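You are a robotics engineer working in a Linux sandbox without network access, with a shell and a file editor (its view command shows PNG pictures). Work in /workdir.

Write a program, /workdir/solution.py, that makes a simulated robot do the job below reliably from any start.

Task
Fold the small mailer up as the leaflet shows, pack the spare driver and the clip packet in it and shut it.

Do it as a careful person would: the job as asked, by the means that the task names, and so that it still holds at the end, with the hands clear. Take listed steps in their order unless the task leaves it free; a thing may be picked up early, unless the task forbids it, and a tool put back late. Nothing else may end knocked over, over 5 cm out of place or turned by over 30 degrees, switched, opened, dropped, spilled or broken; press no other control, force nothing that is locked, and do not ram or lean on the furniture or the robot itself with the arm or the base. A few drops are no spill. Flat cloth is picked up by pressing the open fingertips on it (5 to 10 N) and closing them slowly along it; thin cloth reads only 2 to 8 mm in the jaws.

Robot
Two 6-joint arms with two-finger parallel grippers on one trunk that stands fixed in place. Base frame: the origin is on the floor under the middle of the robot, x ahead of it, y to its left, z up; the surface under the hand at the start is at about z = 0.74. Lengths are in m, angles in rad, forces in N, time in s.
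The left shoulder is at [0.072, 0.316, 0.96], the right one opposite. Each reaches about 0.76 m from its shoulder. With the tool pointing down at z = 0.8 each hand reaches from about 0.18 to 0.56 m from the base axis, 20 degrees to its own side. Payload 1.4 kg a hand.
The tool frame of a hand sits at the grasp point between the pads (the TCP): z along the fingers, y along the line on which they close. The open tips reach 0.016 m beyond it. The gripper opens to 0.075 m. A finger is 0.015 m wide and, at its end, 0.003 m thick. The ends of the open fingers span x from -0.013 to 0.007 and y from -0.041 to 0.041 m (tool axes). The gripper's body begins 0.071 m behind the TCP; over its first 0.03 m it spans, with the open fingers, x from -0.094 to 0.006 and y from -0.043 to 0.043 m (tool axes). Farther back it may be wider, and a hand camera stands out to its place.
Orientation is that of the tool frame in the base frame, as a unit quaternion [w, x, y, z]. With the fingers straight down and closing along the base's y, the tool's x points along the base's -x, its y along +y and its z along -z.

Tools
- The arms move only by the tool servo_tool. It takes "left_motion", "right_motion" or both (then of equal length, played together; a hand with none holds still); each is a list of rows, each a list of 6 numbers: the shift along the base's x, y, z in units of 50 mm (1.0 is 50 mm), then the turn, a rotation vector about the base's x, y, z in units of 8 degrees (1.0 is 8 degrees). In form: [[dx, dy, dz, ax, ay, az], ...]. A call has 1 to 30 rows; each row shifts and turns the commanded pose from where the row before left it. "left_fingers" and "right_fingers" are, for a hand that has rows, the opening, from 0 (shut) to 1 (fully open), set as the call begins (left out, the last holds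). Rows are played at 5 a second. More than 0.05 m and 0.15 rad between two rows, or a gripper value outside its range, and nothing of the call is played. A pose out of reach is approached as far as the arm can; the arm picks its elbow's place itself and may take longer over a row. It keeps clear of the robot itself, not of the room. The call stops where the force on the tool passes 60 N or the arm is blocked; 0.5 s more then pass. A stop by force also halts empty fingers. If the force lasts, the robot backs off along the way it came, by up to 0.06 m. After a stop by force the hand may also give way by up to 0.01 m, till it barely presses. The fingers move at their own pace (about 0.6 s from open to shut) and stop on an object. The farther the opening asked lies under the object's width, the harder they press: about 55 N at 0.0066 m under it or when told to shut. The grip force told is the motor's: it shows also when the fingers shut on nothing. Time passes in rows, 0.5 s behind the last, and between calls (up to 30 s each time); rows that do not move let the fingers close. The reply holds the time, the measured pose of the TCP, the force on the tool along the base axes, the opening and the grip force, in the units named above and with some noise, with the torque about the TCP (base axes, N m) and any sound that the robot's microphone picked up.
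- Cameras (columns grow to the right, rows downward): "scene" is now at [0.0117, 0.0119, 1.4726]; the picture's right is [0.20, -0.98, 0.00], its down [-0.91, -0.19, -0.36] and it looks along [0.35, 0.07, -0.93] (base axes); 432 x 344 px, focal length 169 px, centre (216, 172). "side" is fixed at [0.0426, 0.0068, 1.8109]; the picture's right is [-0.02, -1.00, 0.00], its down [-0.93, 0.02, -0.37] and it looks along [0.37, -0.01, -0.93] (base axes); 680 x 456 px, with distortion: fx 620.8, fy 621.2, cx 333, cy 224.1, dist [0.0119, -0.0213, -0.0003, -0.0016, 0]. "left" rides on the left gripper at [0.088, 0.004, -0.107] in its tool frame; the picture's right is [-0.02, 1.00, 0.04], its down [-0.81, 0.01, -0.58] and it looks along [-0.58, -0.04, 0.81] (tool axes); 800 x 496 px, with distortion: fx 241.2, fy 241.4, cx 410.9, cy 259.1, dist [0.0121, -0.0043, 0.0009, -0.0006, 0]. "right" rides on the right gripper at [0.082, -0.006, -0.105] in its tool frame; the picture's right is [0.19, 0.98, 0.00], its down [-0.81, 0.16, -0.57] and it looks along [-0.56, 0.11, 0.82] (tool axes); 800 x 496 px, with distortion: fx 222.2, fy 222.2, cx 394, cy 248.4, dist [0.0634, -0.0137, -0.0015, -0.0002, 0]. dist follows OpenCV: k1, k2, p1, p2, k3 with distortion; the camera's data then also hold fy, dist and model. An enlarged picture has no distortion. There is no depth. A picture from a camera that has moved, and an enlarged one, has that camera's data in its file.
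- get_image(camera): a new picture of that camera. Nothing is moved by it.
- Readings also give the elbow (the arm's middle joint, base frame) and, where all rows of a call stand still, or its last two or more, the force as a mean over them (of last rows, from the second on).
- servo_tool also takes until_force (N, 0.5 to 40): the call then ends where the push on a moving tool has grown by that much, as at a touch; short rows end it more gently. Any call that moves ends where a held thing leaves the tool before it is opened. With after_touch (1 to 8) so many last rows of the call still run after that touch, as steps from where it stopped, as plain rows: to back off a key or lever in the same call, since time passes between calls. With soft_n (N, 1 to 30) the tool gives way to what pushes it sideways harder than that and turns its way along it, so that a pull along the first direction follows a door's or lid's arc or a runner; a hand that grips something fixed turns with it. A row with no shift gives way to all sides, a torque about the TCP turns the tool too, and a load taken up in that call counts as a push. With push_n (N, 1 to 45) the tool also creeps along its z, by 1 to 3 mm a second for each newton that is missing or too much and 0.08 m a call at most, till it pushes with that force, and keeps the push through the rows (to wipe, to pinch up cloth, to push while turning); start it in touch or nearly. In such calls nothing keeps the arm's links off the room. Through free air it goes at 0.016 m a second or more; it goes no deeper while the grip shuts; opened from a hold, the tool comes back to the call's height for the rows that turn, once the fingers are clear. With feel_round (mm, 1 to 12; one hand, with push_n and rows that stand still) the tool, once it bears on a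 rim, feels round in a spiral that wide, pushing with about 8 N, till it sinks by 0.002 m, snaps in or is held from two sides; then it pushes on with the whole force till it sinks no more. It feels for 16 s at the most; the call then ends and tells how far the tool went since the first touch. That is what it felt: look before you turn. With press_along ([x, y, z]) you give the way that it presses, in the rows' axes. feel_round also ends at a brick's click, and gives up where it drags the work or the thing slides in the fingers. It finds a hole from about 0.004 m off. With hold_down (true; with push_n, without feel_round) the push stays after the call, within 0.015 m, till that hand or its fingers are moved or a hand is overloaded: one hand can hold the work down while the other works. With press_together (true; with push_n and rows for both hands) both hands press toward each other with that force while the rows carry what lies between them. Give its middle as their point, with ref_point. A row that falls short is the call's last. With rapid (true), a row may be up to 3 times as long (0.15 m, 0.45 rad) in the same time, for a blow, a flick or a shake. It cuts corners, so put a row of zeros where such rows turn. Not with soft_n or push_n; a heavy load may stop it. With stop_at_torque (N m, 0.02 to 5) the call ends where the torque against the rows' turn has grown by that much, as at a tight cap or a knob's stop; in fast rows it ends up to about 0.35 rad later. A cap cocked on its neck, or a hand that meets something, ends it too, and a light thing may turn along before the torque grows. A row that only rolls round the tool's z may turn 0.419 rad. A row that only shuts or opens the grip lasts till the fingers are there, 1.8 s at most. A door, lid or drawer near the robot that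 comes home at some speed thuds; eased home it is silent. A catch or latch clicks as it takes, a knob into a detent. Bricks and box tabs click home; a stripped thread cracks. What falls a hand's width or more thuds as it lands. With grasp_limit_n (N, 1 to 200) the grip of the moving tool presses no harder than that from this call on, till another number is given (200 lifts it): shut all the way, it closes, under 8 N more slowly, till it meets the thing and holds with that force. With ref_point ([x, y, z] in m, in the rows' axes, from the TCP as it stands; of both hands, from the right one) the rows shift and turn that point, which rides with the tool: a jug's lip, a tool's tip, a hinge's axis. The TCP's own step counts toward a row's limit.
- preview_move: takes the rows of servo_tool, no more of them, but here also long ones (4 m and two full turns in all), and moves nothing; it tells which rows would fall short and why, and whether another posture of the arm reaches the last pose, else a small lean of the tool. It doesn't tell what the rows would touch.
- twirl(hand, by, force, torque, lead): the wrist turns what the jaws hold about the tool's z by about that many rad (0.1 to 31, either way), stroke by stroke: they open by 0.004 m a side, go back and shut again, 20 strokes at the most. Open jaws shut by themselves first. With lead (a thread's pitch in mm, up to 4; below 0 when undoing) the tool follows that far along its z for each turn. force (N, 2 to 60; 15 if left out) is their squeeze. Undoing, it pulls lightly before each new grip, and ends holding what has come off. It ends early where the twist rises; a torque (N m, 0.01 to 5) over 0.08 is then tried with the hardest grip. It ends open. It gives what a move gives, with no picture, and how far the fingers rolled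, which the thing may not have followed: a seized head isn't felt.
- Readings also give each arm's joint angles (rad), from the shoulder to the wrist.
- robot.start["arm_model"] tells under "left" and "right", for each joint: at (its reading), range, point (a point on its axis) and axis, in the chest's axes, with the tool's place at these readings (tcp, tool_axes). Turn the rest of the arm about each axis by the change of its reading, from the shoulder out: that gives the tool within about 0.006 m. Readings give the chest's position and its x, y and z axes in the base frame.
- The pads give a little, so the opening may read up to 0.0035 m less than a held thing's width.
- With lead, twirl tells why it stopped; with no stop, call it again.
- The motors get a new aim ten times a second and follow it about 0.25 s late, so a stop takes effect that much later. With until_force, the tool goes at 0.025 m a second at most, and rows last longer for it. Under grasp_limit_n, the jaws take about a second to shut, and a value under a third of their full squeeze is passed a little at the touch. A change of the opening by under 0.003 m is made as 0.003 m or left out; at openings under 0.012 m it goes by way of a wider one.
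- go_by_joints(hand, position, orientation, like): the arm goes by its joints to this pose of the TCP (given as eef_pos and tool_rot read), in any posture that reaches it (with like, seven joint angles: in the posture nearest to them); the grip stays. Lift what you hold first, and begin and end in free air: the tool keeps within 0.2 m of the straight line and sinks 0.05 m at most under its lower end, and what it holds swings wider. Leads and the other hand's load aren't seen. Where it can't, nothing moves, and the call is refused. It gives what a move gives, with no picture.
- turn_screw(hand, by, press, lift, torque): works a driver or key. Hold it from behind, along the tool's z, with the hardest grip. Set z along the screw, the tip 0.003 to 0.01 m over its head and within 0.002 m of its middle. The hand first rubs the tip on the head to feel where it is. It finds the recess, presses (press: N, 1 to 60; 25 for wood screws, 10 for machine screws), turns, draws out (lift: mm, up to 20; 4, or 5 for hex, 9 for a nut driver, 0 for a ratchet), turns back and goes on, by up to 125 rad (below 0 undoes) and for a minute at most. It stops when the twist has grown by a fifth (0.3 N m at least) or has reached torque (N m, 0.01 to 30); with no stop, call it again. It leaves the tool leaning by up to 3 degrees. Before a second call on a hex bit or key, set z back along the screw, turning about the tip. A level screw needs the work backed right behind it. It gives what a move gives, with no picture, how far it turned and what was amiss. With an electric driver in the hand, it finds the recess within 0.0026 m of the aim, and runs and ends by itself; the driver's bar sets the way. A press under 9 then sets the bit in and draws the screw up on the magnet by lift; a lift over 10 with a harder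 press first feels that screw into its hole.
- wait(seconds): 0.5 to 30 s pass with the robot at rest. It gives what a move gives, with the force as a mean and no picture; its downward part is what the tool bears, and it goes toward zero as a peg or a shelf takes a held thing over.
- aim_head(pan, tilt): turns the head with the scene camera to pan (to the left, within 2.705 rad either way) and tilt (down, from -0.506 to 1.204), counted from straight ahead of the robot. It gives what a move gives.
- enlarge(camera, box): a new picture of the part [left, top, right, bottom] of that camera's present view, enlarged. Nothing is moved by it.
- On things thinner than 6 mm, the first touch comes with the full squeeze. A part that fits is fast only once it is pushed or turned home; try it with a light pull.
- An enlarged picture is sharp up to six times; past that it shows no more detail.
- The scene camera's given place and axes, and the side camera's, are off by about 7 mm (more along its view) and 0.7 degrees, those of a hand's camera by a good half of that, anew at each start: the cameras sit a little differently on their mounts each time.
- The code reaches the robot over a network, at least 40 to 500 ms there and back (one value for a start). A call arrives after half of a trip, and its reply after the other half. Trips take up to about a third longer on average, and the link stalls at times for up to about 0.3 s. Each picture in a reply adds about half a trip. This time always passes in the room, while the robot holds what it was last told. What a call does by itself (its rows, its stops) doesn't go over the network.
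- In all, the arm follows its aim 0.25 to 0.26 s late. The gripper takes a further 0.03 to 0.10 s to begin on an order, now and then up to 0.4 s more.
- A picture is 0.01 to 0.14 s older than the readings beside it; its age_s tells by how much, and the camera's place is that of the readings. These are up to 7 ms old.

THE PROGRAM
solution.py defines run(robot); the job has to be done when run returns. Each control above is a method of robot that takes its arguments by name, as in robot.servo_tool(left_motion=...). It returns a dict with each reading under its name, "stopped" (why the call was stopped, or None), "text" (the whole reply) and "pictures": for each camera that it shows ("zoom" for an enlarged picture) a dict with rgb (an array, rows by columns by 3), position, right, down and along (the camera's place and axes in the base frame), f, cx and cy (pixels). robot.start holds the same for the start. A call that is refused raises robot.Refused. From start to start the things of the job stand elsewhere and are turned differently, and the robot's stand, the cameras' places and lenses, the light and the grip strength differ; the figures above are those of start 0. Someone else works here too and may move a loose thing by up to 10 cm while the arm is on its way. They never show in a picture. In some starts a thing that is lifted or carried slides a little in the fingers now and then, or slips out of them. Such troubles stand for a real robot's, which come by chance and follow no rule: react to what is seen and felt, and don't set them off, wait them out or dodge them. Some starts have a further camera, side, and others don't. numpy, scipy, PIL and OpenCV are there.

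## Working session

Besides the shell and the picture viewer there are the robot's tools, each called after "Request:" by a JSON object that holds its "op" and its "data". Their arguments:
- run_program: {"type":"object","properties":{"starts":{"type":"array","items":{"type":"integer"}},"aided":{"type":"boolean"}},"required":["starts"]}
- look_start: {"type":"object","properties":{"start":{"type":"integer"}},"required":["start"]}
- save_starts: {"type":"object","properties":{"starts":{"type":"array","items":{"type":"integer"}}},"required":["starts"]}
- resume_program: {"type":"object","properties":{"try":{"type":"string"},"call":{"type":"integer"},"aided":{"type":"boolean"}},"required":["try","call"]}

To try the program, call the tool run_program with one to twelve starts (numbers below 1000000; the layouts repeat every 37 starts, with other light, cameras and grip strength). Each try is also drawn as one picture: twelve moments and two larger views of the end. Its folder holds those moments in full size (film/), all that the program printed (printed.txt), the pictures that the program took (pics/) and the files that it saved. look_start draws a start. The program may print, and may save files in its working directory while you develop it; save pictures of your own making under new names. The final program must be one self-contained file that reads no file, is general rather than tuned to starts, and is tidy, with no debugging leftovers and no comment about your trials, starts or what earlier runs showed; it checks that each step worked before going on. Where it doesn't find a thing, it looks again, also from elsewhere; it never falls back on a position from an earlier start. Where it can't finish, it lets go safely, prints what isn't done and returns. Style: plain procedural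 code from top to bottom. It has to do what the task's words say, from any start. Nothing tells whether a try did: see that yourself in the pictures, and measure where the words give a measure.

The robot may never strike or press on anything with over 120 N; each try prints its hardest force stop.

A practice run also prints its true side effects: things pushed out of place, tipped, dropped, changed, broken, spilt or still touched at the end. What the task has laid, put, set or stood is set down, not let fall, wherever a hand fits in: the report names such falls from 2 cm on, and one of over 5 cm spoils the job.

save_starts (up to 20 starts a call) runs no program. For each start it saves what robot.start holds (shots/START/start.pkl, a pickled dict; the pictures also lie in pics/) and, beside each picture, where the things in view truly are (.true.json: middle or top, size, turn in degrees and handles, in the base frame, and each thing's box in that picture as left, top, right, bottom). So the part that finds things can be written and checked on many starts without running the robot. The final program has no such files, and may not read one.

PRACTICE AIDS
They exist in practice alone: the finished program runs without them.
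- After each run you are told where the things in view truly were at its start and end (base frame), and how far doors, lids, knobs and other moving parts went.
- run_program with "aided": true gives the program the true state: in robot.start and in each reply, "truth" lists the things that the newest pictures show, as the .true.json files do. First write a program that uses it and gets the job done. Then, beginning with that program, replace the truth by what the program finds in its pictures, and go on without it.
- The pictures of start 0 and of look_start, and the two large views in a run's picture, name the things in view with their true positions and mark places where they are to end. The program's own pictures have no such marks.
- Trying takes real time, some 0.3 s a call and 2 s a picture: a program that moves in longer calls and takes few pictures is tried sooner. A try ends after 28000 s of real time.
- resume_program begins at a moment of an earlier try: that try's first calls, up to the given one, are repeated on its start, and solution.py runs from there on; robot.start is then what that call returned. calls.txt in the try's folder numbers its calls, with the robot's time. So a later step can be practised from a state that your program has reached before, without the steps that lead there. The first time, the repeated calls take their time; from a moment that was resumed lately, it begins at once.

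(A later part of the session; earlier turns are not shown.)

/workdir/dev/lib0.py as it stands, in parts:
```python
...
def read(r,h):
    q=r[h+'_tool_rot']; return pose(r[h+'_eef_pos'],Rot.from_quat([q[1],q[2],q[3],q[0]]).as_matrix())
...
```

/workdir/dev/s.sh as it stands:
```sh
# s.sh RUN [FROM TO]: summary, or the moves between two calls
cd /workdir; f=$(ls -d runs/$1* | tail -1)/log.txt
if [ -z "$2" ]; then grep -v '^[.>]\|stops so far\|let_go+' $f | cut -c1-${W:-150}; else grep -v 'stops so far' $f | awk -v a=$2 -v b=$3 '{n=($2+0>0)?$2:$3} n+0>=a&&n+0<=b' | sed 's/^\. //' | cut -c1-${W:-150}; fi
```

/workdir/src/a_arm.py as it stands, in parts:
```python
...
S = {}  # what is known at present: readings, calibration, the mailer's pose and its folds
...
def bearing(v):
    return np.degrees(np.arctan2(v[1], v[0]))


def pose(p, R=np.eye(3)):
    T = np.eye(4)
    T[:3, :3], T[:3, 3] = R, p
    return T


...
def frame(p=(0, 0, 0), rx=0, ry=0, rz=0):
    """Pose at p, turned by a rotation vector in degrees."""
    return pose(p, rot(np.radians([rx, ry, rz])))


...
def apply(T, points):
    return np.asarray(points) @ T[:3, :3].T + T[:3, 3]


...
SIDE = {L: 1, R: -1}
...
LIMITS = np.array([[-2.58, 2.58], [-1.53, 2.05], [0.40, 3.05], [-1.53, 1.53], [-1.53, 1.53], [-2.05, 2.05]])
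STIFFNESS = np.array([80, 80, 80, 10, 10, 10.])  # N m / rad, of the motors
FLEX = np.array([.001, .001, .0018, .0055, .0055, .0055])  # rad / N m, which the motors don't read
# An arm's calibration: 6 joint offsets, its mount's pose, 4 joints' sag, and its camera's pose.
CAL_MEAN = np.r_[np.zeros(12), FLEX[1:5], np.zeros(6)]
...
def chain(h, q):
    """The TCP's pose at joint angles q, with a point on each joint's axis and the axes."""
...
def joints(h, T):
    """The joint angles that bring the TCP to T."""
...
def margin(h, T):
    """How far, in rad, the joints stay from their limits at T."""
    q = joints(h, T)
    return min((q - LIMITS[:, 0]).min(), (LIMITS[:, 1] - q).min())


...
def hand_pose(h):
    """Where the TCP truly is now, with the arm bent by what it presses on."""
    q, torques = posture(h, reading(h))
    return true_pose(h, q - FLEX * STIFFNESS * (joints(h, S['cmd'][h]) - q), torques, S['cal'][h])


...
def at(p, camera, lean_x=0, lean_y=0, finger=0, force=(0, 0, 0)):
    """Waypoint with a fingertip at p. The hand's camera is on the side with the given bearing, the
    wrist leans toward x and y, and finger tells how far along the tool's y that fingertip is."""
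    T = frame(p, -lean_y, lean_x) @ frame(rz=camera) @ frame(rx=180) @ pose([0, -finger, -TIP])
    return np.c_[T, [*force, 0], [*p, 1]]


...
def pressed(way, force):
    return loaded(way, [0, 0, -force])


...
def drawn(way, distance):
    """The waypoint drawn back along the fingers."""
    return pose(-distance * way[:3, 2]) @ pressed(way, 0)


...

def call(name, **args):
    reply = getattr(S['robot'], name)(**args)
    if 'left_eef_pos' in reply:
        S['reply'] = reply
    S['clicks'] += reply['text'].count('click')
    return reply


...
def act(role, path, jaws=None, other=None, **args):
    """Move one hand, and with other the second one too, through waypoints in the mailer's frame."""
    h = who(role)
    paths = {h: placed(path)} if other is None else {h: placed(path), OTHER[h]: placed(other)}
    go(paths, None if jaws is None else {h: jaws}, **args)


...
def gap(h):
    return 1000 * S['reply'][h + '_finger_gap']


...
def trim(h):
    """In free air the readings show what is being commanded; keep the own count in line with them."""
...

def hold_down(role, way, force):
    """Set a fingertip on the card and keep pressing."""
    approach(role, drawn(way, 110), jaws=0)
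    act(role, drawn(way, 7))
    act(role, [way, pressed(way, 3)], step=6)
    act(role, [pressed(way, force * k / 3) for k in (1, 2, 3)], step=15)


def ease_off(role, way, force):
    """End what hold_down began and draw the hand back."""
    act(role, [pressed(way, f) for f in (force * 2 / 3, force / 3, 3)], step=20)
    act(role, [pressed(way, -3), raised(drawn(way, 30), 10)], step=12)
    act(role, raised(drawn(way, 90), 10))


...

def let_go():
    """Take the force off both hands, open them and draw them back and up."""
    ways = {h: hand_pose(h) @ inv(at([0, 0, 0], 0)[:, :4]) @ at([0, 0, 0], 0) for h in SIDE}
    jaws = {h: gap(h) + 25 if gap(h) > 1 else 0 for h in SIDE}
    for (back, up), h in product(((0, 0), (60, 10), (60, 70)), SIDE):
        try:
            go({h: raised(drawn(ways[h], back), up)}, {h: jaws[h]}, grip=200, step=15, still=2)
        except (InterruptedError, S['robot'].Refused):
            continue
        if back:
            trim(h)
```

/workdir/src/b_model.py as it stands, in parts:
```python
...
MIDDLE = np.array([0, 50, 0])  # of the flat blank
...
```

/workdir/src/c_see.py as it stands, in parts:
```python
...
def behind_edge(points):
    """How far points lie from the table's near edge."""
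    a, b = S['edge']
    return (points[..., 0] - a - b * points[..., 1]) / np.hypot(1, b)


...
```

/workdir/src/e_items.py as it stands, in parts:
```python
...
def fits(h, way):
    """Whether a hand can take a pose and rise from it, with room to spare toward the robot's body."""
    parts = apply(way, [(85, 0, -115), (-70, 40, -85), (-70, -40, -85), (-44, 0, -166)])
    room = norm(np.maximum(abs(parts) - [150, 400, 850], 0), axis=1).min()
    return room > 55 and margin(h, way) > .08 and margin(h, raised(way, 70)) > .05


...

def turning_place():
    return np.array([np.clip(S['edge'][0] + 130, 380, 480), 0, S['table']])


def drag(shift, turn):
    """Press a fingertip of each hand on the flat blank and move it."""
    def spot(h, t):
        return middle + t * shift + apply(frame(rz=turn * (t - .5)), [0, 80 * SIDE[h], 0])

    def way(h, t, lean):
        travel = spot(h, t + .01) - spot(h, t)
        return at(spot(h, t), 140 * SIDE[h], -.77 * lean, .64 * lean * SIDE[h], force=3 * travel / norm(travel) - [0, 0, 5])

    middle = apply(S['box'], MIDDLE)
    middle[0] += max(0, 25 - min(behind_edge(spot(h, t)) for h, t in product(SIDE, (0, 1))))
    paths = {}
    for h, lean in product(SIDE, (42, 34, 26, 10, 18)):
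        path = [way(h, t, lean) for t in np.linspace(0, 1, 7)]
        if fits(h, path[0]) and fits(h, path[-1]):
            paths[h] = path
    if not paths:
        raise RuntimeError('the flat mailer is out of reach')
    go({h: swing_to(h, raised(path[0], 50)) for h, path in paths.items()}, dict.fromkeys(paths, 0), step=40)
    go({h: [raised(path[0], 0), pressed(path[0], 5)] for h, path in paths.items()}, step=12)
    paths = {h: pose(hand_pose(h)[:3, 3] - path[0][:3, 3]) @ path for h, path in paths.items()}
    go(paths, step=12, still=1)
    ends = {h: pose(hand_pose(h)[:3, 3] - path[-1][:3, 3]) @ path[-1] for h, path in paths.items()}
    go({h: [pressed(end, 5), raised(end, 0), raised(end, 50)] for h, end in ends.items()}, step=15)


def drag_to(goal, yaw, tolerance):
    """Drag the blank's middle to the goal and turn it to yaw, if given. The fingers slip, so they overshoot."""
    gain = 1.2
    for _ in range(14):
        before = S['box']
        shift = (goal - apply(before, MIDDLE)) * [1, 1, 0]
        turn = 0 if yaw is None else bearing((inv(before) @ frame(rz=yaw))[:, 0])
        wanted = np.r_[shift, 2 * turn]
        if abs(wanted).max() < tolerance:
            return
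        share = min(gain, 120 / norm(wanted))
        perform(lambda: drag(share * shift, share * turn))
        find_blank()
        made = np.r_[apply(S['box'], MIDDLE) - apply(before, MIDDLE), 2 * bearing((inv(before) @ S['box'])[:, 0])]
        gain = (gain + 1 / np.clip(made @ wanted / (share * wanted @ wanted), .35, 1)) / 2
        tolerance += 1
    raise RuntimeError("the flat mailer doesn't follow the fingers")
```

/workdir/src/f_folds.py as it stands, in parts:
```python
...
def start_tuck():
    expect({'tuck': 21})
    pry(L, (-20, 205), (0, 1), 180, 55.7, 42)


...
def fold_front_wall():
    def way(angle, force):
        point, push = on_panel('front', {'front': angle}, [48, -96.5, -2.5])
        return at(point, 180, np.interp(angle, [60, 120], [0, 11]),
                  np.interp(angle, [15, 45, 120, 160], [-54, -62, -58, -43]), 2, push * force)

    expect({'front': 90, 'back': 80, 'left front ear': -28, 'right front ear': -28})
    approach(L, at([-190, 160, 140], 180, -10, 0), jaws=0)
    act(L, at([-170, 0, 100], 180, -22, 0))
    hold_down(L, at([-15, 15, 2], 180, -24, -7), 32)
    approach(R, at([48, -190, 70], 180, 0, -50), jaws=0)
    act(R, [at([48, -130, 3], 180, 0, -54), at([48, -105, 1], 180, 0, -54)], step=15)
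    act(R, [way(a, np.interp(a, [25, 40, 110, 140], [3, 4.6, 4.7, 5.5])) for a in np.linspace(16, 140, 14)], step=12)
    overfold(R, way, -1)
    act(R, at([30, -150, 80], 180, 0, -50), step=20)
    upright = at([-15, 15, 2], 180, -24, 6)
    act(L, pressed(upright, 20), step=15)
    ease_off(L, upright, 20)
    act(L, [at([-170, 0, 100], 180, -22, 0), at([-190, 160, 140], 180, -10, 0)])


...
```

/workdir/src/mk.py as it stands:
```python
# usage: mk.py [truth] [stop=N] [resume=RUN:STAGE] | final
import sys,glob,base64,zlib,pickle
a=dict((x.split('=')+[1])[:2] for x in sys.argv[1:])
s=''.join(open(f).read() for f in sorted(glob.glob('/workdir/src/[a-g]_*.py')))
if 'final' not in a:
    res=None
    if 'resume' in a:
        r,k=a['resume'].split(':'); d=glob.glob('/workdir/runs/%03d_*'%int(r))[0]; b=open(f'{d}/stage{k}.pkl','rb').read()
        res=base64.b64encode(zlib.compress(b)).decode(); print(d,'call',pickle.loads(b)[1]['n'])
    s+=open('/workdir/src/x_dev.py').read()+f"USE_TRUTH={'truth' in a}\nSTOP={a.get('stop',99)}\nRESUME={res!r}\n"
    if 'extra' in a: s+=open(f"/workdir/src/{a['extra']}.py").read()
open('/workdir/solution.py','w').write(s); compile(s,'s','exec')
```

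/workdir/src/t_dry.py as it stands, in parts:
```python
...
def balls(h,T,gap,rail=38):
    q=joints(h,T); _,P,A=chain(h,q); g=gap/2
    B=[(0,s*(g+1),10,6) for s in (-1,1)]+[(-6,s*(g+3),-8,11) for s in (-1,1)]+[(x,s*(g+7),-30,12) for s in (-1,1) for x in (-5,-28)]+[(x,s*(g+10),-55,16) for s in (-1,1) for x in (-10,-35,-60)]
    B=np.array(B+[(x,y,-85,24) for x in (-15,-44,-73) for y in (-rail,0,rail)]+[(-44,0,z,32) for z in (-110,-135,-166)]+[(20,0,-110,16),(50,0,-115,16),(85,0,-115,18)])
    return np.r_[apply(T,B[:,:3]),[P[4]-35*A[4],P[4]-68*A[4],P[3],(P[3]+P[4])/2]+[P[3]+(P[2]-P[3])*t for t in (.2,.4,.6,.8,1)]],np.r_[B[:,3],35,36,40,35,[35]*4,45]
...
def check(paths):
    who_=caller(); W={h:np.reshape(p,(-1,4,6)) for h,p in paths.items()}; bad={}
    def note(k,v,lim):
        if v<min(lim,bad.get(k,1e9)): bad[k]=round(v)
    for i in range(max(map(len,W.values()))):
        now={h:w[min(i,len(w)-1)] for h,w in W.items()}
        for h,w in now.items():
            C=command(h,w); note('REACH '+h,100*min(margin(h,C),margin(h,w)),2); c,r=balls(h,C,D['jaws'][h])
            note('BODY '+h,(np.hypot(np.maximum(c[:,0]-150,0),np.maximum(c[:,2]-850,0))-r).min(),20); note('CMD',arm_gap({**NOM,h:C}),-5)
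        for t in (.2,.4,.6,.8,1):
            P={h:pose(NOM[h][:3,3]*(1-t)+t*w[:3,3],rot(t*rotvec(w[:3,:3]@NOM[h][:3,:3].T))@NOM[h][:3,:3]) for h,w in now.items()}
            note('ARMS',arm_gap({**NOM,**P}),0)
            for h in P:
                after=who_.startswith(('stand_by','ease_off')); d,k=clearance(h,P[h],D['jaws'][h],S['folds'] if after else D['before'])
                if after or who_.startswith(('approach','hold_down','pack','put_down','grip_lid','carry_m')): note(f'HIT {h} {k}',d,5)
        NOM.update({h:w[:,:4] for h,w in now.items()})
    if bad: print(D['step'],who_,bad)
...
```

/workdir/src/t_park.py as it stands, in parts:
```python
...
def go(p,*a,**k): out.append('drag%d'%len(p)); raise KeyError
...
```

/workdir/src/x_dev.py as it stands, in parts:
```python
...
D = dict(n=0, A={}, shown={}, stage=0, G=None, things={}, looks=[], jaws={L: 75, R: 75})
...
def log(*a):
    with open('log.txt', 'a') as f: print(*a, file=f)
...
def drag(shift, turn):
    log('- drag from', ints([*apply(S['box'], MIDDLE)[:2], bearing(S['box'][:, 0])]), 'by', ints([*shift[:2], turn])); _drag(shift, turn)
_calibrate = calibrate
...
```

```bash
cd /workdir; python3 - <<'E'
p='/workdir/src/a_arm.py'; s=open(p).read()
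a=s.index("    q = joints(h, T)\n    _, P, axes = chain(h, q)\n    point"); b=s.index("def call(")
s=s[:a]+'''    if margin(h, T) < -.04:
        raise InterruptedError('a pose is out of reach')
    q = joints(h, T)
    _, P, axes = chain(h, q)
    ahead = np.cross(axes, apply(T @ inv(goal), way[:3, 5]) - P) @ way[:3, 4] / 1000 * (1 / STIFFNESS + FLEX)
    lead = norm(chain(h, q + ahead)[0][:3, 3] - T[:3, 3])
    return chain(h, np.clip(q + ahead * LEAD / max(lead, LEAD), *LIMITS.T))[0]


'''+s[b:]
s=s.replace("# An arm's calibration","LEAD = 130  # the farthest that a command may lie from the hand, or the arm counts as blocked\n# An arm's calibration")
a=s.index("def let_go")
s=s[:a]+'''def let_go():
    """Take the force off both hands, open them, draw them back and lift them at the shoulders."""
    jaws = {h: gap(h) + 25 if gap(h) > 1 else 0 for h in SIDE}
    for (back, lift), h in product(((0, 0), (50, 0), (0, .2)), SIDE):
        T = chain(h, joints(h, hand_pose(h)) - [0, lift, 0, 0, 0, 0])[0] @ pose([0, 0, -back])
        try:
            go({h: np.c_[T, np.zeros(4), T[:, 3]]}, {h: jaws[h]}, grip=200, step=15, still=2)
        except (InterruptedError, S['robot'].Refused):
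            continue
        if lift:
            trim(h)
'''
open(p,'w').write(s)
p='/workdir/src/e_items.py'; s=open(p).read()
a=s.index("def drag(shift"); b=s.index("    if not paths")
s=s[:a]+'''def drag(shift, turn):
    """Press a fingertip of each hand on the flat blank, as far apart as may be, and move it."""
    middle, paths = apply(S['box'], MIDDLE), {}
    poses = [frame(middle + t * shift, rz=t * turn) @ pose(-middle) @ S['box'] for t in np.linspace(0, 1, 7)]
    tracks = [np.array([apply(T, [s * x, y, 0]) for T in poses]) for (x, y), s in product(DRAG_SPOTS, (-1, 1))]
    for h, s in SIDE.items():
        for track, lean in product(sorted(tracks, key=lambda track: -s * track[3, 1])[:5], (15, 25, 35)):
            travel = np.gradient(track, axis=0)
            path = [at(p, 140 * s, -.77 * lean, .64 * lean * s, force=3 * v / (norm(v) + .1) - [0, 0, 5])
                    for p, v in zip(track, travel)]
            apart = h == L or L not in paths or paths[L][3][1, 5] - track[3, 1] > 150
            if apart and behind_edge(track).min() > 25 and fits(h, path[0]) and fits(h, path[-1]):
                paths[h] = path
                break
'''+s[b:]
s=s.replace("def turning_place","DRAG_SPOTS = (45, -75), (165, 0), (35, 200), (80, 160), (50, 50)\n\n\ndef turning_place")
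s=s.replace("go(paths, step=12, still=1)","go(paths, step=10, still=1)")
s=s.replace("        tolerance += 1\n","        tolerance += .5\n").replace("range(14)","range(16)")
s=s.replace("2 * turn]","2.5 * turn]").replace("2 * bearing((inv(before)","2.5 * bearing((inv(before)")
open(p,'w').write(s)
p='/workdir/src/f_folds.py'; s=open(p).read()
s=s.replace("180, 55.7, 42)","180, 55.7, 39, 8)")
s=s.replace("""    upright = at([-15, 15, 2], 180, -24, 6)
    act(L, pressed(upright, 20), step=15)
    ease_off(L, upright, 20)
    act(L, [at([-170, 0, 100], 180, -22, 0), at([-190, 160, 140], 180, -10, 0)])
""","""    upright = at([-15, 15, 2], 180, -24, 2)
    act(L, [pressed(upright, force) for force in (20, 12, 3)], step=15)
    act(L, [pressed(upright, -3), at([-25, 5, 30], 180, -24, -5)], step=12)
    act(L, [at([-170, -10, 100], 180, -22, -5), at([-190, 160, 140], 180, -10, 0)])
""")
s=s.replace("""    act(L, at([-170, 0, 100], 180, -22, 0))
    hold_down""","""    act(L, at([-170, -10, 100], 180, -22, -5))
    hold_down""")
open(p,'w').write(s)
p='/workdir/src/t_dry.py'; s=open(p).read()
s=s.replace("c,r=balls(h,C,D['jaws'][h])","c,r=balls(h,C,D['jaws'][h]); note('LEAD',-norm(C[:3,3]-w[:3,3]),-125)").replace("{k}',d,5)","{k}',d,-2.5)")
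open(p,'w').write(s)
E
python3 src/t_park.py | grep -o "drag[0-9]\|FAIL" | sort | uniq -c; python3 src/mk.py truth;  python3 src/t_dry.py 300 0; python3 src/t_dry.py 400 180
```

```text
     37 drag2
fold_front_wall approach+3 {'HIT left tuck': -3}
fold_front_wall hold_down+3 {'HIT left tuck': -9}
<lambda> carry_mailer+8 {'HIT left left wing': -25, 'HIT left lid': -25, 'HIT left tuck': -25}
<lambda> put_down+2 {'HIT right tuck': -15}
<lambda> put_down+3 {'HIT right tuck': -15}
<lambda> put_down+4 {'HIT right tuck': -13}
321 (np.float64(327.0310879784515), np.float64(51.0), 'raise_side') (np.float64(278.642894186348), np.float64(122.72340970588482), 'fold_back_wall')
start_tuck pry+17 {'LEAD': -125}
fold_front_wall approach+3 {'HIT right tuck': -3}
fold_front_wall hold_down+3 {'HIT right tuck': -9}
<lambda> carry_mailer+8 {'HIT right right wing': -25, 'HIT right lid': -25, 'HIT right tuck': -25}
<lambda> put_down+2 {'HIT right tuck': -17}
<lambda> put_down+3 {'HIT right tuck': -17}
<lambda> put_down+4 {'HIT right tuck': -15}
321 (np.float64(327.0310879784515), np.float64(51.0), 'raise_side') (np.float64(278.6428941863479), np.float64(122.72340970588493), 'fold_back_wall')
```

```bash
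cd /workdir; python3 - <<'E'
p='/workdir/src/a_arm.py'; s=open(p).read()
s=s.replace("def hold_down(role, way, force):","def hold_down(role, way, force, run_up=110):").replace("drawn(way, 110), jaws=0","drawn(way, run_up), jaws=0")
open(p,'w').write(s)
p='/workdir/src/f_folds.py'; s=open(p).read()
s=s.replace("""    act(L, at([-170, -10, 100], 180, -22, -5))
    hold_down(L, at([-15, 15, 2], 180, -24, -7), 32)""","""    act(L, [at([-170, -10, 100], 180, -22, -5), at([-25, 3, 50], 180, -24, -7)])
    hold_down(L, at([-15, 15, 2], 180, -24, -7), 32, 25)""")
open(p,'w').write(s)
E
python3 src/mk.py truth
```

```text
(no output)
```

Request:
{"op": "run_program", "data": {"starts": [1,2,3,7,22,25], "aided": true}}

```text
start 1: the program ran to its end; ended at 501 s after 247 calls; force stops 0; side effects: none; picture: runs/069_start1/film.png
truly, at the start (base frame, m): small mailer middle [0.487, -0.094, 0.75], turned 32.0 degrees; spare driver middle [0.335, 0.222, 0.758], turned 110.0 degrees; small mailer inside top [0.485, -0.091, 0.751], turned 32.0 degrees; clip packet middle [0.334, -0.402, 0.756], turned -163.0 degrees; small mailer left lid wing middle [0.32, -0.009, 0.75], turned to 0.0 degrees (shut 90.0, open 0.0); small mailer left inner wall middle [0.332, -0.189, 0.75], turned to -0.0 degrees (shut 90.0, open 0.0); small mailer tuck flap middle [0.364, 0.106, 0.75], turned to -0.0 degrees (shut 90.0, open 0.0); small mailer left back ear middle [0.354, -0.083, 0.75], turned to 0.0 degrees (shut 90.0, open 0.0); small mailer lid middle [0.404, 0.042, 0.75], turned to -0.0 degrees (shut 90.0, open 0.0); small mailer left wall top middle [0.359, -0.173, 0.75], turned to -0.0 degrees (shut 90.0, open 0.0); small mailer left outer wall middle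 [0.387, -0.156, 0.75], turned to -0.0 degrees (shut 90.0, open 0.0); small mailer back wall middle [0.445, -0.025, 0.75], turned to -0.0 degrees (shut 90.0, open 0.0); small mailer left front ear middle [0.437, -0.218, 0.75], turned to -0.0 degrees (shut 90.0, open 0.0); small mailer right lid wing middle [0.487, 0.093, 0.75], turned to 0.0 degrees (shut 90.0, open 0.0); small mailer right back ear middle [0.537, 0.029, 0.75], turned to 0.0 degrees (shut 90.0, open 0.0); small mailer front wall middle [0.529, -0.163, 0.75], turned to 0.0 degrees (shut 90.0, open 0.0)
truly, at the end (base frame, m): small mailer middle [0.389, -0.157, 0.75], turned 3.0 degrees; spare driver middle [0.333, 0.383, 0.758], turned 90.0 degrees; small mailer inside top [0.389, -0.153, 0.751], turned 3.0 degrees; clip packet middle [0.334, -0.402, 0.756], turned -163.0 degrees; small mailer tuck flap middle [0.386, -0.091, 0.931], turned to 18.7 degrees (shut 90.0, open 0.0); small mailer left front ear middle [0.286, -0.24, 0.757], turned to 1.3 degrees (shut 90.0, open 0.0); small mailer left lid wing middle [0.288, -0.097, 0.857], turned to 0.3 degrees (shut 90.0, open 0.0); small mailer front wall middle [0.393, -0.236, 0.757], turned to 14.4 degrees (shut 90.0, open 0.0); small mailer lid middle [0.386, -0.092, 0.857], turned to 0.4 degrees (shut 90.0, open 0.0); small mailer left outer wall middle [0.272, -0.163, 0.75], turned to 0.6 degrees (shut 90.0, open 0.0); small mailer left wall top middle [0.24, -0.164, 0.751], turned to 1.2 degrees (shut 90.0, open 0.0); small mailer right front ear middle [0.501, -0.23, 0.757], turned to 0.1 degrees (shut 90.0, open 0.0); small mailer right lid wing middle [0.484, -0.087, 0.857], turned to 0.0 degrees (shut 90.0, open 0.0); small mailer left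 inner wall middle [0.208, -0.166, 0.752], turned to 1.1 degrees (shut 90.0, open 0.0); small mailer left back ear middle [0.28, -0.102, 0.777], turned to -14.6 degrees (shut 90.0, open 0.0); small mailer back wall middle [0.387, -0.102, 0.779], turned to 82.7 degrees (shut 90.0, open 0.0)
truly, parts that move: small mailer left lid wing turns from 90 (shut) to 0 (open) degrees: 0 at the start, 0 to 0.3 on the way, 0.3 at the end; small mailer left inner wall turns from 90 (shut) to 0 (open) degrees: -0 at the start, -0 to 1.1 on the way, 1.1 at the end; small mailer tuck flap turns from 90 (shut) to 0 (open) degrees: -0 at the start, -0 to 41.2 on the way, 18.7 at the end; small mailer left back ear turns from 90 (shut) to 0 (open) degrees: 0 at the start, -32 to 0 on the way, -14.6 at the end; small mailer lid turns from 90 (shut) to 0 (open) degrees: -0 at the start, -0 to 9.6 on the way, 0.4 at the end; small mailer left wall top turns from 90 (shut) to 0 (open) degrees: -0 at the start, -0 to 1.2 on the way, 1.2 at the end; small mailer left outer wall turns from 90 (shut) to 0 (open) degrees: -0 at the start, -0 to 3.3 on the way, 0.6 at the end; small mailer back wall turns from 90 (shut) to 0 (open) degrees: -0 at the start, -0 to 149.4 on the way, 82.7 at the end
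The mailer is not folded, packed and shut: the front wall doesn't stay up.

start 2: the program ran to its end; ended at 134 s after 72 calls; force stops 0; side effects: none; picture: runs/069_start2/film.png
truly, at the start (base frame, m): small mailer middle [0.415, -0.206, 0.749], turned -147.0 degrees; spare driver middle [0.423, -0.486, 0.757], turned -98.0 degrees; small mailer inside top [0.417, -0.21, 0.75], turned -147.0 degrees; clip packet middle [0.427, 0.168, 0.755], turned -52.0 degrees; small mailer right back ear middle [0.368, -0.332, 0.749], turned to 0.0 degrees (shut 90.0, open 0.0); small mailer right lid wing middle [0.42, -0.394, 0.749], turned to 0.0 degrees (shut 90.0, open 0.0); small mailer right inner wall middle [0.263, -0.306, 0.749], turned to -0.0 degrees (shut 90.0, open 0.0); small mailer right wall top middle [0.289, -0.289, 0.749], turned to -0.0 degrees (shut 90.0, open 0.0); small mailer right outer wall middle [0.316, -0.271, 0.749], turned to -0.0 degrees (shut 90.0, open 0.0); small mailer front wall middle [0.37, -0.139, 0.749], turned to 0.0 degrees (shut 90.0, open 0.0); small mailer back wall middle [0.459, -0.274, 0.749], turned to -0.0 degrees (shut 90.0, open 0.0); small mailer lid middle [0.502, -0.34, 0.749], turned to -0.0 degrees (shut 90.0, open 0.0); small mailer right front ear middle [0.281, -0.199, 0.749], turned to -0.0 degrees (shut 90.0, open 0.0); small mailer left front ear middle [0.461, -0.081, 0.749], turned to -0.0 degrees (shut 90.0, open 0.0); small mailer tuck flap middle [0.543, -0.402, 0.749], turned to -0.0 degrees (shut 90.0, open 0.0); small mailer left lid wing middle [0.584, -0.286, 0.749], turned to 0.0 degrees (shut 90.0, open 0.0)
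truly, at the end (base frame, m): small mailer middle [0.415, -0.206, 0.749], turned -147.0 degrees; spare driver middle [0.423, -0.486, 0.757], turned -98.0 degrees; small mailer inside top [0.417, -0.21, 0.75], turned -147.0 degrees; clip packet middle [0.459, 0.205, 0.755], turned -41.0 degrees; small mailer right inner wall middle [0.263, -0.306, 0.749], turned to -0.0 degrees (shut 90.0, open 0.0); small mailer right wall top middle [0.289, -0.289, 0.749], turned to -0.0 degrees (shut 90.0, open 0.0)
truly, parts that move: small mailer right back ear turns from 90 (shut) to 0 (open) degrees: 0 at the start, 0 to 0 on the way, 0 at the end; small mailer right lid wing turns from 90 (shut) to 0 (open) degrees: 0 at the start, 0 to 0 on the way, 0 at the end; small mailer right inner wall turns from 90 (shut) to 0 (open) degrees: -0 at the start, -0 to -0 on the way, -0 at the end; small mailer right wall top turns from 90 (shut) to 0 (open) degrees: -0 at the start, -0 to -0 on the way, -0 at the end; small mailer right outer wall turns from 90 (shut) to 0 (open) degrees: -0 at the start, -0 to -0 on the way, -0 at the end; small mailer front wall turns from 90 (shut) to 0 (open) degrees: 0 at the start, 0 to 0 on the way, 0 at the end; small mailer back wall turns from 90 (shut) to 0 (open) degrees: -0 at the start, -0 to -0 on the way, -0 at the end; small mailer lid turns from 90 (shut) to 0 (open) degrees: -0 at the start, -0 to -0 on the way, -0 at the end
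The mailer is not folded, packed and shut: the clip packet is out of reach.

start 3: the program ran to its end; ended at 439 s after 221 calls; force stops 0; side effects: none; picture: runs/069_start3/film.png
truly, at the start (base frame, m): small mailer middle [0.515, -0.053, 0.74], turned 86.0 degrees; spare driver middle [0.337, -0.386, 0.747], turned -141.0 degrees; small mailer inside top [0.511, -0.052, 0.741], turned 86.0 degrees; clip packet middle [0.39, 0.242, 0.746], turned -104.0 degrees; small mailer left lid wing middle [0.349, -0.139, 0.74], turned to 0.0 degrees (shut 90.0, open 0.0); small mailer right lid wing middle [0.363, 0.057, 0.74], turned to 0.0 degrees (shut 90.0, open 0.0); small mailer tuck flap middle [0.281, -0.036, 0.74], turned to -0.0 degrees (shut 90.0, open 0.0); small mailer left back ear middle [0.428, -0.154, 0.74], turned to 0.0 degrees (shut 90.0, open 0.0); small mailer lid middle [0.356, -0.041, 0.74], turned to -0.0 degrees (shut 90.0, open 0.0); small mailer left wall top middle [0.504, -0.202, 0.74], turned to -0.0 degrees (shut 90.0, open 0.0); small mailer left inner wall middle [0.502, -0.234, 0.74], turned to -0.0 degrees (shut 90.0, open 0.0); small mailer left outer wall middle [0.507, -0.17, 0.74], turned to -0.0 degrees (shut 90.0, open 0.0); small mailer right back ear middle [0.444, 0.06, 0.74], turned to 0.0 degrees (shut 90.0, open 0.0); small mailer back wall middle [0.435, -0.047, 0.74], turned to -0.0 degrees (shut 90.0, open 0.0); small mailer left front ear middle [0.586, -0.166, 0.74], turned to -0.0 degrees (shut 90.0, open 0.0); small mailer right outer wall middle [0.524, 0.065, 0.74], turned to -0.0 degrees (shut 90.0, open 0.0)
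truly, at the end (base frame, m): small mailer middle [0.352, -0.182, 0.74], turned 17.0 degrees; spare driver middle [0.337, -0.386, 0.747], turned -141.0 degrees; small mailer inside top [0.351, -0.178, 0.741], turned 17.0 degrees; clip packet middle [0.388, 0.382, 0.746], turned -90.0 degrees; small mailer tuck flap middle [0.33, -0.11, 0.92], turned to 18.3 degrees (shut 90.0, open 0.0); small mailer left lid wing middle [0.238, -0.144, 0.846], turned to 0.2 degrees (shut 90.0, open 0.0); small mailer lid middle [0.331, -0.115, 0.846], turned to 0.5 degrees (shut 90.0, open 0.0); small mailer left front ear middle [0.273, -0.289, 0.74], turned to 1.3 degrees (shut 90.0, open 0.0); small mailer front wall middle [0.376, -0.258, 0.74], turned to 0.0 degrees (shut 90.0, open 0.0); small mailer left outer wall middle [0.24, -0.217, 0.74], turned to 0.7 degrees (shut 90.0, open 0.0); small mailer right lid wing middle [0.425, -0.085, 0.846], turned to 0.0 degrees (shut 90.0, open 0.0); small mailer left wall top middle [0.209, -0.227, 0.74], turned to 1.1 degrees (shut 90.0, open 0.0); small mailer left back ear middle [0.232, -0.158, 0.766], turned to -5.2 degrees (shut 90.0, open 0.0); small mailer back wall middle [0.335, -0.128, 0.768], turned to 79.7 degrees (shut 90.0, open 0.0); small mailer left inner wall middle [0.179, -0.236, 0.742], turned to 1.2 degrees (shut 90.0, open 0.0); small mailer right front ear middle [0.478, -0.225, 0.74], turned to 0.2 degrees (shut 90.0, open 0.0)
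truly, parts that move: small mailer left lid wing turns from 90 (shut) to 0 (open) degrees: 0 at the start, 0 to 0.2 on the way, 0.2 at the end; small mailer right lid wing turns from 90 (shut) to 0 (open) degrees: 0 at the start, 0 to 0 on the way, 0 at the end; small mailer tuck flap turns from 90 (shut) to 0 (open) degrees: -0 at the start, -0 to 40.5 on the way, 18.3 at the end; small mailer left back ear turns from 90 (shut) to 0 (open) degrees: 0 at the start, -17.4 to 0 on the way, -5.2 at the end; small mailer lid turns from 90 (shut) to 0 (open) degrees: -0 at the start, -0 to 9.3 on the way, 0.5 at the end; small mailer left wall top turns from 90 (shut) to 0 (open) degrees: -0 at the start, -0 to 1.1 on the way, 1.1 at the end; small mailer left inner wall turns from 90 (shut) to 0 (open) degrees: -0 at the start, -0 to 1.2 on the way, 1.2 at the end; small mailer left outer wall turns from 90 (shut) to 0 (open) degrees: -0 at the start, -0 to 4 on the way, 0.7 at the end
The mailer is not folded, packed and shut: the back wall doesn't stay up.

start 7: the program ran to its end; ended at 172 s after 124 calls; force stops 0; side effects: none; picture: runs/069_start7/film.png
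truly, at the start (base frame, m): small mailer middle [0.49, -0.122, 0.75], turned -44.0 degrees; spare driver middle [0.542, 0.173, 0.758], turned 103.0 degrees; small mailer inside top [0.493, -0.119, 0.751], turned -44.0 degrees; clip packet middle [0.635, -0.465, 0.757], turned 70.0 degrees; small mailer right front ear middle [0.512, -0.253, 0.75], turned to -0.0 degrees (shut 90.0, open 0.0); small mailer front wall middle [0.434, -0.179, 0.75], turned to 0.0 degrees (shut 90.0, open 0.0)
truly, at the end (base frame, m): small mailer middle [0.49, -0.122, 0.75], turned -44.0 degrees; spare driver middle [0.607, 0.192, 0.758], turned 100.0 degrees; small mailer inside top [0.493, -0.119, 0.751], turned -44.0 degrees; clip packet middle [0.528, -0.462, 0.757], turned 61.0 degrees
truly, parts that move: small mailer right front ear turns from 90 (shut) to 0 (open) degrees: -0 at the start, -0 to -0 on the way, -0 at the end; small mailer front wall turns from 90 (shut) to 0 (open) degrees: 0 at the start, 0 to 0 on the way, 0 at the end; small mailer left front ear turns from 90 (shut) to 0 (open) degrees: -0 at the start, -0 to -0 on the way, -0 at the end; small mailer right outer wall turns from 90 (shut) to 0 (open) degrees: -0 at the start, -0 to -0 on the way, -0 at the end; small mailer right wall top turns from 90 (shut) to 0 (open) degrees: -0 at the start, -0 to -0 on the way, -0 at the end; small mailer right inner wall turns from 90 (shut) to 0 (open) degrees: -0 at the start, -0 to -0 on the way, -0 at the end; small mailer left outer wall turns from 90 (shut) to 0 (open) degrees: -0 at the start, -0 to -0 on the way, -0 at the end; small mailer left wall top turns from 90 (shut) to 0 (open) degrees: -0 at the start, -0 to -0 on the way, -0 at the end
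The mailer is not folded, packed and shut: there is no room to fold the mailer.

start 22: the program ran to its end; ended at 501 s after 290 calls; force stops 0; side effects: none; picture: runs/069_start22/film.png
truly, at the start (base frame, m): small mailer middle [0.309, 0.252, 0.735], turned -129.0 degrees; spare driver middle [0.242, 0.45, 0.742], turned -38.0 degrees; small mailer inside top [0.312, 0.25, 0.736], turned -129.0 degrees; clip packet middle [0.574, -0.064, 0.74], turned 6.0 degrees; small mailer front wall middle [0.247, 0.303, 0.735], turned to 0.0 degrees (shut 90.0, open 0.0); small mailer left front ear middle [0.315, 0.385, 0.735], turned to -0.0 degrees (shut 90.0, open 0.0); small mailer right front ear middle [0.18, 0.218, 0.735], turned to -0.0 degrees (shut 90.0, open 0.0); small mailer left outer wall middle [0.383, 0.344, 0.735], turned to -0.0 degrees (shut 90.0, open 0.0); small mailer right outer wall middle [0.235, 0.161, 0.735], turned to -0.0 degrees (shut 90.0, open 0.0); small mailer left wall top middle [0.403, 0.369, 0.735], turned to -0.0 degrees (shut 90.0, open 0.0); small mailer back wall middle [0.372, 0.202, 0.735], turned to -0.0 degrees (shut 90.0, open 0.0); small mailer right wall top middle [0.215, 0.136, 0.735], turned to -0.0 degrees (shut 90.0, open 0.0); small mailer left back ear middle [0.438, 0.286, 0.735], turned to 0.0 degrees (shut 90.0, open 0.0); small mailer left inner wall middle [0.423, 0.393, 0.735], turned to -0.0 degrees (shut 90.0, open 0.0); small mailer right back ear middle [0.303, 0.119, 0.735], turned to 0.0 degrees (shut 90.0, open 0.0); small mailer right inner wall middle [0.195, 0.111, 0.735], turned to -0.0 degrees (shut 90.0, open 0.0)
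truly, at the end (base frame, m): small mailer middle [0.35, 0.248, 0.735], turned 174.0 degrees; spare driver middle [0.242, 0.45, 0.742], turned -38.0 degrees; small mailer inside top [0.35, 0.244, 0.736], turned 174.0 degrees; clip packet middle [0.547, -0.382, 0.74], turned 60.0 degrees; small mailer tuck flap middle [0.343, 0.177, 0.915], turned to 19.6 degrees (shut 90.0, open 0.0); small mailer lid middle [0.343, 0.18, 0.841], turned to 0.3 degrees (shut 90.0, open 0.0); small mailer right lid wing middle [0.245, 0.191, 0.842], turned to 0.2 degrees (shut 90.0, open 0.0); small mailer left lid wing middle [0.44, 0.17, 0.842], turned to 0.0 degrees (shut 90.0, open 0.0); small mailer front wall middle [0.359, 0.327, 0.739], turned to 8.2 degrees (shut 90.0, open 0.0); small mailer right front ear middle [0.252, 0.338, 0.739], turned to 1.3 degrees (shut 90.0, open 0.0); small mailer back wall middle [0.344, 0.192, 0.763], turned to 81.0 degrees (shut 90.0, open 0.0); small mailer right back ear middle [0.237, 0.199, 0.761], turned to -11.6 degrees (shut 90.0, open 0.0); small mailer right outer wall middle [0.233, 0.26, 0.735], turned to 0.5 degrees (shut 90.0, open 0.0); small mailer left front ear middle [0.465, 0.315, 0.739], turned to 0.4 degrees (shut 90.0, open 0.0); small mailer right wall top middle [0.201, 0.264, 0.735], turned to 1.1 degrees (shut 90.0, open 0.0); small mailer left back ear middle [0.45, 0.177, 0.761], turned to -11.6 degrees (shut 90.0, open 0.0)
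truly, parts that move: small mailer front wall turns from 90 (shut) to 0 (open) degrees: 0 at the start, -0.2 to 27.2 on the way, 8.2 at the end; small mailer left front ear turns from 90 (shut) to 0 (open) degrees: -0 at the start, -0 to 0.4 on the way, 0.4 at the end; small mailer right front ear turns from 90 (shut) to 0 (open) degrees: -0 at the start, -0 to 1.4 on the way, 1.3 at the end; small mailer left outer wall turns from 90 (shut) to 0 (open) degrees: -0 at the start, -0 to -0 on the way, 0 at the end; small mailer right outer wall turns from 90 (shut) to 0 (open) degrees: -0 at the start, -0 to 4.1 on the way, 0.5 at the end; small mailer left wall top turns from 90 (shut) to 0 (open) degrees: -0 at the start, -0.1 to -0 on the way, -0 at the end; small mailer back wall turns from 90 (shut) to 0 (open) degrees: -0 at the start, -0 to 147 on the way, 81 at the end; small mailer right wall top turns from 90 (shut) to 0 (open) degrees: -0 at the start, -0 to 1.2 on the way, 1.1 at the end
The mailer is not folded, packed and shut: the front wall doesn't stay up.

start 25: the program ran to its end; ended at 510 s after 282 calls; force stops 0; side effects: none; picture: runs/069_start25/film.png
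truly, at the start (base frame, m): small mailer middle [0.531, 0.122, 0.733], turned 17.0 degrees; spare driver middle [0.545, -0.057, 0.742], turned -150.0 degrees; small mailer inside top [0.53, 0.126, 0.735], turned 17.0 degrees; clip packet middle [0.412, 0.477, 0.74], turned -145.0 degrees; small mailer tuck flap middle [0.461, 0.346, 0.733], turned to -0.0 degrees (shut 90.0, open 0.0); small mailer left lid wing middle [0.39, 0.245, 0.733], turned to 0.0 degrees (shut 90.0, open 0.0)
truly, at the end (base frame, m): small mailer middle [0.469, -0.065, 0.733], turned 5.0 degrees; spare driver middle [0.453, 0.58, 0.742], turned -62.0 degrees; small mailer inside top [0.468, -0.061, 0.735], turned 5.0 degrees; clip packet middle [0.412, 0.477, 0.74], turned -145.0 degrees; small mailer tuck flap middle [0.451, 0.133, 0.841], turned to 17.5 degrees (shut 90.0, open 0.0); small mailer left front ear middle [0.368, -0.153, 0.733], turned to 0.1 degrees (shut 90.0, open 0.0); small mailer left lid wing middle [0.359, 0.068, 0.793], turned to 0.3 degrees (shut 90.0, open 0.0); small mailer lid middle [0.456, 0.077, 0.793], turned to 0.9 degrees (shut 90.0, open 0.0); small mailer front wall middle [0.475, -0.144, 0.733], turned to 0.0 degrees (shut 90.0, open 0.0); small mailer left wall top middle [0.319, -0.077, 0.733], turned to -0.0 degrees (shut 90.0, open 0.0); small mailer left inner wall middle [0.288, -0.08, 0.733], turned to -0.0 degrees (shut 90.0, open 0.0); small mailer left outer wall middle [0.351, -0.075, 0.733], turned to -0.2 degrees (shut 90.0, open 0.0); small mailer right lid wing middle [0.554, 0.085, 0.793], turned to 0.1 degrees (shut 90.0, open 0.0); small mailer right front ear middle [0.582, -0.134, 0.734], turned to 0.3 degrees (shut 90.0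, open 0.0); small mailer left back ear middle [0.355, 0.001, 0.748], turned to 0.1 degrees (shut 90.0, open 0.0)
truly, parts that move: small mailer tuck flap turns from 90 (shut) to 0 (open) degrees: -0 at the start, -0 to 40.2 on the way, 17.5 at the end; small mailer left lid wing turns from 90 (shut) to 0 (open) degrees: 0 at the start, 0 to 0.3 on the way, 0.3 at the end; small mailer lid turns from 90 (shut) to 0 (open) degrees: -0 at the start, -0 to 9.6 on the way, 0.9 at the end; small mailer left back ear turns from 90 (shut) to 0 (open) degrees: 0 at the start, 0 to 0.1 on the way, 0.1 at the end; small mailer back wall turns from 90 (shut) to 0 (open) degrees: -0 at the start, -0 to 68.4 on the way, 33 at the end; small mailer right lid wing turns from 90 (shut) to 0 (open) degrees: 0 at the start, 0 to 0.1 on the way, 0.1 at the end; small mailer left outer wall turns from 90 (shut) to 0 (open) degrees: -0 at the start, -0.2 to -0 on the way, -0.2 at the end; small mailer left wall top turns from 90 (shut) to 0 (open) degrees: -0 at the start, -0 to -0 on the way, -0 at the end
The mailer is not folded, packed and shut: the back wall doesn't stay up.
```

```bash
cd /workdir; grep -h "^# end" runs/0{69,70,71,72,73,74}*/log.txt; bash dev/s.sh 069 | head -40; echo; bash dev/s.sh 070; echo;  bash dev/s.sh 072 | head -16
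```

```text
# end 247 t=501 real 596 cpu 13
# end 72 t=134 real 142 cpu 26
# end 290 t=501 real 667 cpu 14
# end 282 t=510 real 638 cpu 16
# end 221 t=439 real 553 cpu 13
# end 124 t=172 real 158 cpu 6
- cal 23 sllllrrrr [3, 2] 1s err [8.8 7.5 0.1] z 0.5
- item 28 spare driver scene (531 171 102) err(-11 -2 -1 0)
- item 30 clip packet scene (621 -463 69) err(-14 2 -1 0)
- item 34 spare driver left (532 172 102) err(-10 -1 -1 0)
! CUT 38 <lambda> the jaws are empty
- item 46 spare driver scene (596 192 99) err(-11 -0 -1 0)
- item 48 clip packet scene (621 -463 70) err(-14 2 -0 0)
- item 52 clip packet right (637 -464 70) err(2 1 0 0)
- item 63 spare driver scene (595 192 100) err(-12 -0 0 0)
- item 65 clip packet scene (514 -460 61) err(-14 2 -0 0)
! CUT 67 <lambda> a pose is out of reach
- item 74 spare driver scene (595 192 100) err(-12 -0 0 0)
- item 76 clip packet scene (514 -460 60) err(-14 2 -1 0)
! CUT 78 <lambda> a pose is out of reach
- item 85 spare driver scene (596 192 100) err(-11 -0 0 0)
- item 87 clip packet scene (514 -460 60) err(-14 2 -1 0)
! CUT 89 <lambda> a pose is out of reach
- item 96 spare driver scene (596 192 100) err(-11 0 0 0)
- item 98 clip packet scene (514 -460 60) err(-14 2 -1 0)
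! CUT 100 <lambda> a pose is out of reach
- item 107 spare driver scene (595 192 100) err(-12 -0 -0 0)
- item 109 clip packet scene (514 -460 61) err(-14 2 -0 0)
! CUT 111 <lambda> a pose is out of reach
- item 118 spare driver scene (596 192 100) err(-11 -0 -0 0)
- item 120 clip packet scene (514 -460 60) err(-14 2 -1 0)
# end 124 t=172 real 158 cpu 6

grep: runs/070*/log.txt: No such file or directory
grep: runs/071*/log.txt: No such file or directory
grep: runs/072*/log.txt: No such file or directory
grep: runs/073*/log.txt: No such file or directory
grep: runs/074*/log.txt: No such file or directory
ls: cannot access 'runs/070*': No such file or directory
grep: /log.txt: No such file or directory
ls: cannot access 'runs/072*': No such file or directory
grep: /log.txt: No such file or directory
```

```bash
cd /workdir; cat > dev/s.sh <<'E'
# s.sh RUN START [FROM TO]: summary, or the moves between two calls
cd /workdir; f=runs/$(printf %03d $1)_start$2/log.txt
if [ -z "$3" ]; then grep -v '^[.>]\|stops so far\|let_go+' $f | grep -v "${X:-zzz}" | cut -c1-${W:-150}; else awk -v a=$3 -v b=$4 '{n=($2+0>0)?$2:$3} n+0>=a&&n+0<=b' $f | sed 's/^\. //' | cut -c1-${W:-150}; fi
E
for s in 1 3 22 25; do echo "## $s"; X='item\|CUT\|stage' bash dev/s.sh 69 $s | sed 's/- drag from//' | awk '/by \(/{printf "%s;",$0; next}{print}' | head -13; done; bash dev/s.sh 69 2; bash dev/s.sh 69 7 33 38
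```

```text
## 1
- cal 23 sllllrrrr [3, 4] 1s err [1.7 4.  0.3] z -3.1
 (462 -56 31) by (-98 67 0); (388 -3 30) by (-9 3 -37); (367 3 12) by (52 -28 -14); (382 -12 11) by (57 -17 -23); (394 -39 8) by (39 46 -19); (413 0 -2) by (-6 -41 5);- cal 123 sllllllllrrrrrrrr [10, 11] 2s err [-0.6  4.2  0.4] z -1.3
= 140 start_tuck moved(-0 2 -0) tuck=19
= 157 start_back_wall moved(-0 -0 -0) back=33
= 180 fold_back_wall moved(-17 -81 3) back=84 Lbe=-15 Rbe=-15
= 197 start_front_wall moved(-1 -2 -1) front=14
= 208 fold_front_wall moved(-0 0 0)
= 219 fold_front_wall moved(-0 0 0)
= 230 fold_front_wall moved(-0 0 0)
= 241 fold_front_wall moved(-0 0 0)
# end 247 t=501 real 596 cpu 13
## 3
- cal 23 sllllrrrr [4, 3] 1s err [ 0.1 -8.9 -0.1] z 0.9
 (456 -49 86) by (-92 58 0); (354 12 87) by (14 -7 -48); (310 -37 64) by (47 25 -43); (324 -22 33) by (67 26 -39); (372 16 3) by (46 -43 -4); (416 -29 2) by (-7 10 -2);- cal 127 sllllllllrrrrrrrr [11, 10] 3s err [ 4.7 -0.6  0.1] z 2.9
= 144 start_tuck moved(1 2 1) tuck=18
= 161 start_back_wall moved(-1 0 -0) back=33
= 185 fold_back_wall moved(-63 -122 16) back=80 Lbe=-5 Rbe=-5
= 195 fold_back_wall moved(0 0 0)
= 205 fold_back_wall moved(0 -0 -0)
= 215 fold_back_wall moved(0 -0 -0)
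# end 221 t=439 real 553 cpu 13
## 22
- cal 23 sllllrrrr [4, 4] 1s err [-3.3  1.6 -0. ] z 0.6
 (345 219 -129) by (19 -118 0); (362 121 -129) by (17 -119 0); (379 21 -130) by (1 -20 -47); (324 -1 -145) by (64 2 -41); (312 4 -153) by (86 -5 -33); (321 8 -157) by (87 -12 -33); (338 11 -163) by (83 -23 -33); (352 12 -169) by (69 10 -13); (381 24 -171) by (56 -8 -18);- cal 146 sllllllllrrrrrrrr [11, 11] 2s err [-4.8  1.1  0.2] z 3.7
= 163 start_tuck moved(0 2 -0) tuck=18
= 180 start_back_wall moved(0 0 -0) back=33
= 202 fold_back_wall moved(25 -85 -5) back=82 Lbe=-10 Rbe=-10
= 223 fold_back_wall moved(28 -87 -5)
! TEXT 234 wait+1 the left forearm leant on something, up to 5 N
= 240 start_front_wall moved(-0 -2 0) front=8
= 251 fold_front_wall moved(0 0 0)
= 262 fold_front_wall moved(0 0 0)
= 273 fold_front_wall moved(0 0 0)
= 284 fold_front_wall moved(0 0 0)
# end 290 t=501 real 667 cpu 14
## 25
- cal 23 sllllrrr [2, 0] 1s err [-1.3  5.2  0.8] z -2.1
 (520 165 17) by (-28 -117 0); (517 148 17) by (-29 -116 0); (515 133 18) by (-30 -116 0); (512 118 19) by (-31 -116 0); (509 103 19) by (-33 -115 0); (506 89 20) by (-34 -115 0); (503 74 21) by (-36 -114 0); (500 57 22) by (-39 -114 0); (496 42 23) by (-19 -51 -27); (495 31 19) by (-29 -63 -39); (489 23 17) by (-21 -55 -42); (493 12 13) by (-41 -38 -16); (488 5 12) by (-60 -51 -24); (484 -0 10) by (-63 -48 -25); (477 -9 8) by (-50 -30 -22); (473 -13 7) by (-41 -18 -19); (468 -16 5) by (-28 -11 -15);- cal 202 sllllllllrrrrrrrr [10, 7] 2s err [-0.2  3.4  0.7] z 2.1
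= 219 start_tuck moved(0 -0 -0) tuck=18
= 236 start_back_wall moved(-0 -0 -0) back=33
= 246 fold_back_wall moved(0 0 0)
= 256 fold_back_wall moved(0 0 0)
= 266 fold_back_wall moved(0 0 0)
= 276 fold_back_wall moved(0 0 0)
# end 282 t=510 real 638 cpu 16
- cal 23 sllllrrrr [4, 3] 1s err [ 1.3 -2.2  0.2] z 0.2
- item 27 spare driver scene (425 -485 83) err(2 1 1 0)
- item 30 clip packet scene (430 164 128) err(3 -4 0 0)
- item 34 clip packet right (433 166 128) err(6 -2 -0 0)
! CUT 38 <lambda> the jaws are empty
- item 46 spare driver scene (425 -486 82) err(2 0 0 0)
- item 48 clip packet scene (449 183 129) err(3 -3 -1 0)
- item 52 clip packet right (455 179 130) err(9 -7 -0 0)
! CUT 56 <lambda> the jaws are empty
- item 64 spare driver scene (425 -486 82) err(2 0 0 0)
- item 66 clip packet scene (462 201 139) err(3 -4 0 0)
# end 72 t=134 real 142 cpu 26
33 take+3 l(-165 247 72)e(-1 0 -1)F(-2 -0 0)g75.0 box(9 7 0 0)
- item 34 spare driver left (532 172 102) err(-10 -1 -1 0)
35 take+9 l(-165 248 33)e(1 -0 5)F(0 -1 1)g75.0 box(9 7 0 0)
36 take+10 l(-163 249 8)e(2 1 5)F(-1 -0 0)g75.0 box(9 7 0 0)
37 take+11 l(-165 248 2)e(0 -0 -1)F(0 -0 -0)g0.5 box(9 7 0 0)
38 take+12 l(-166 247 29)e(-0 -1 -4)F(-2 -2 -1)g0.5 box(9 7 0 0)
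! CUT 38 <lambda> the jaws are empty
```

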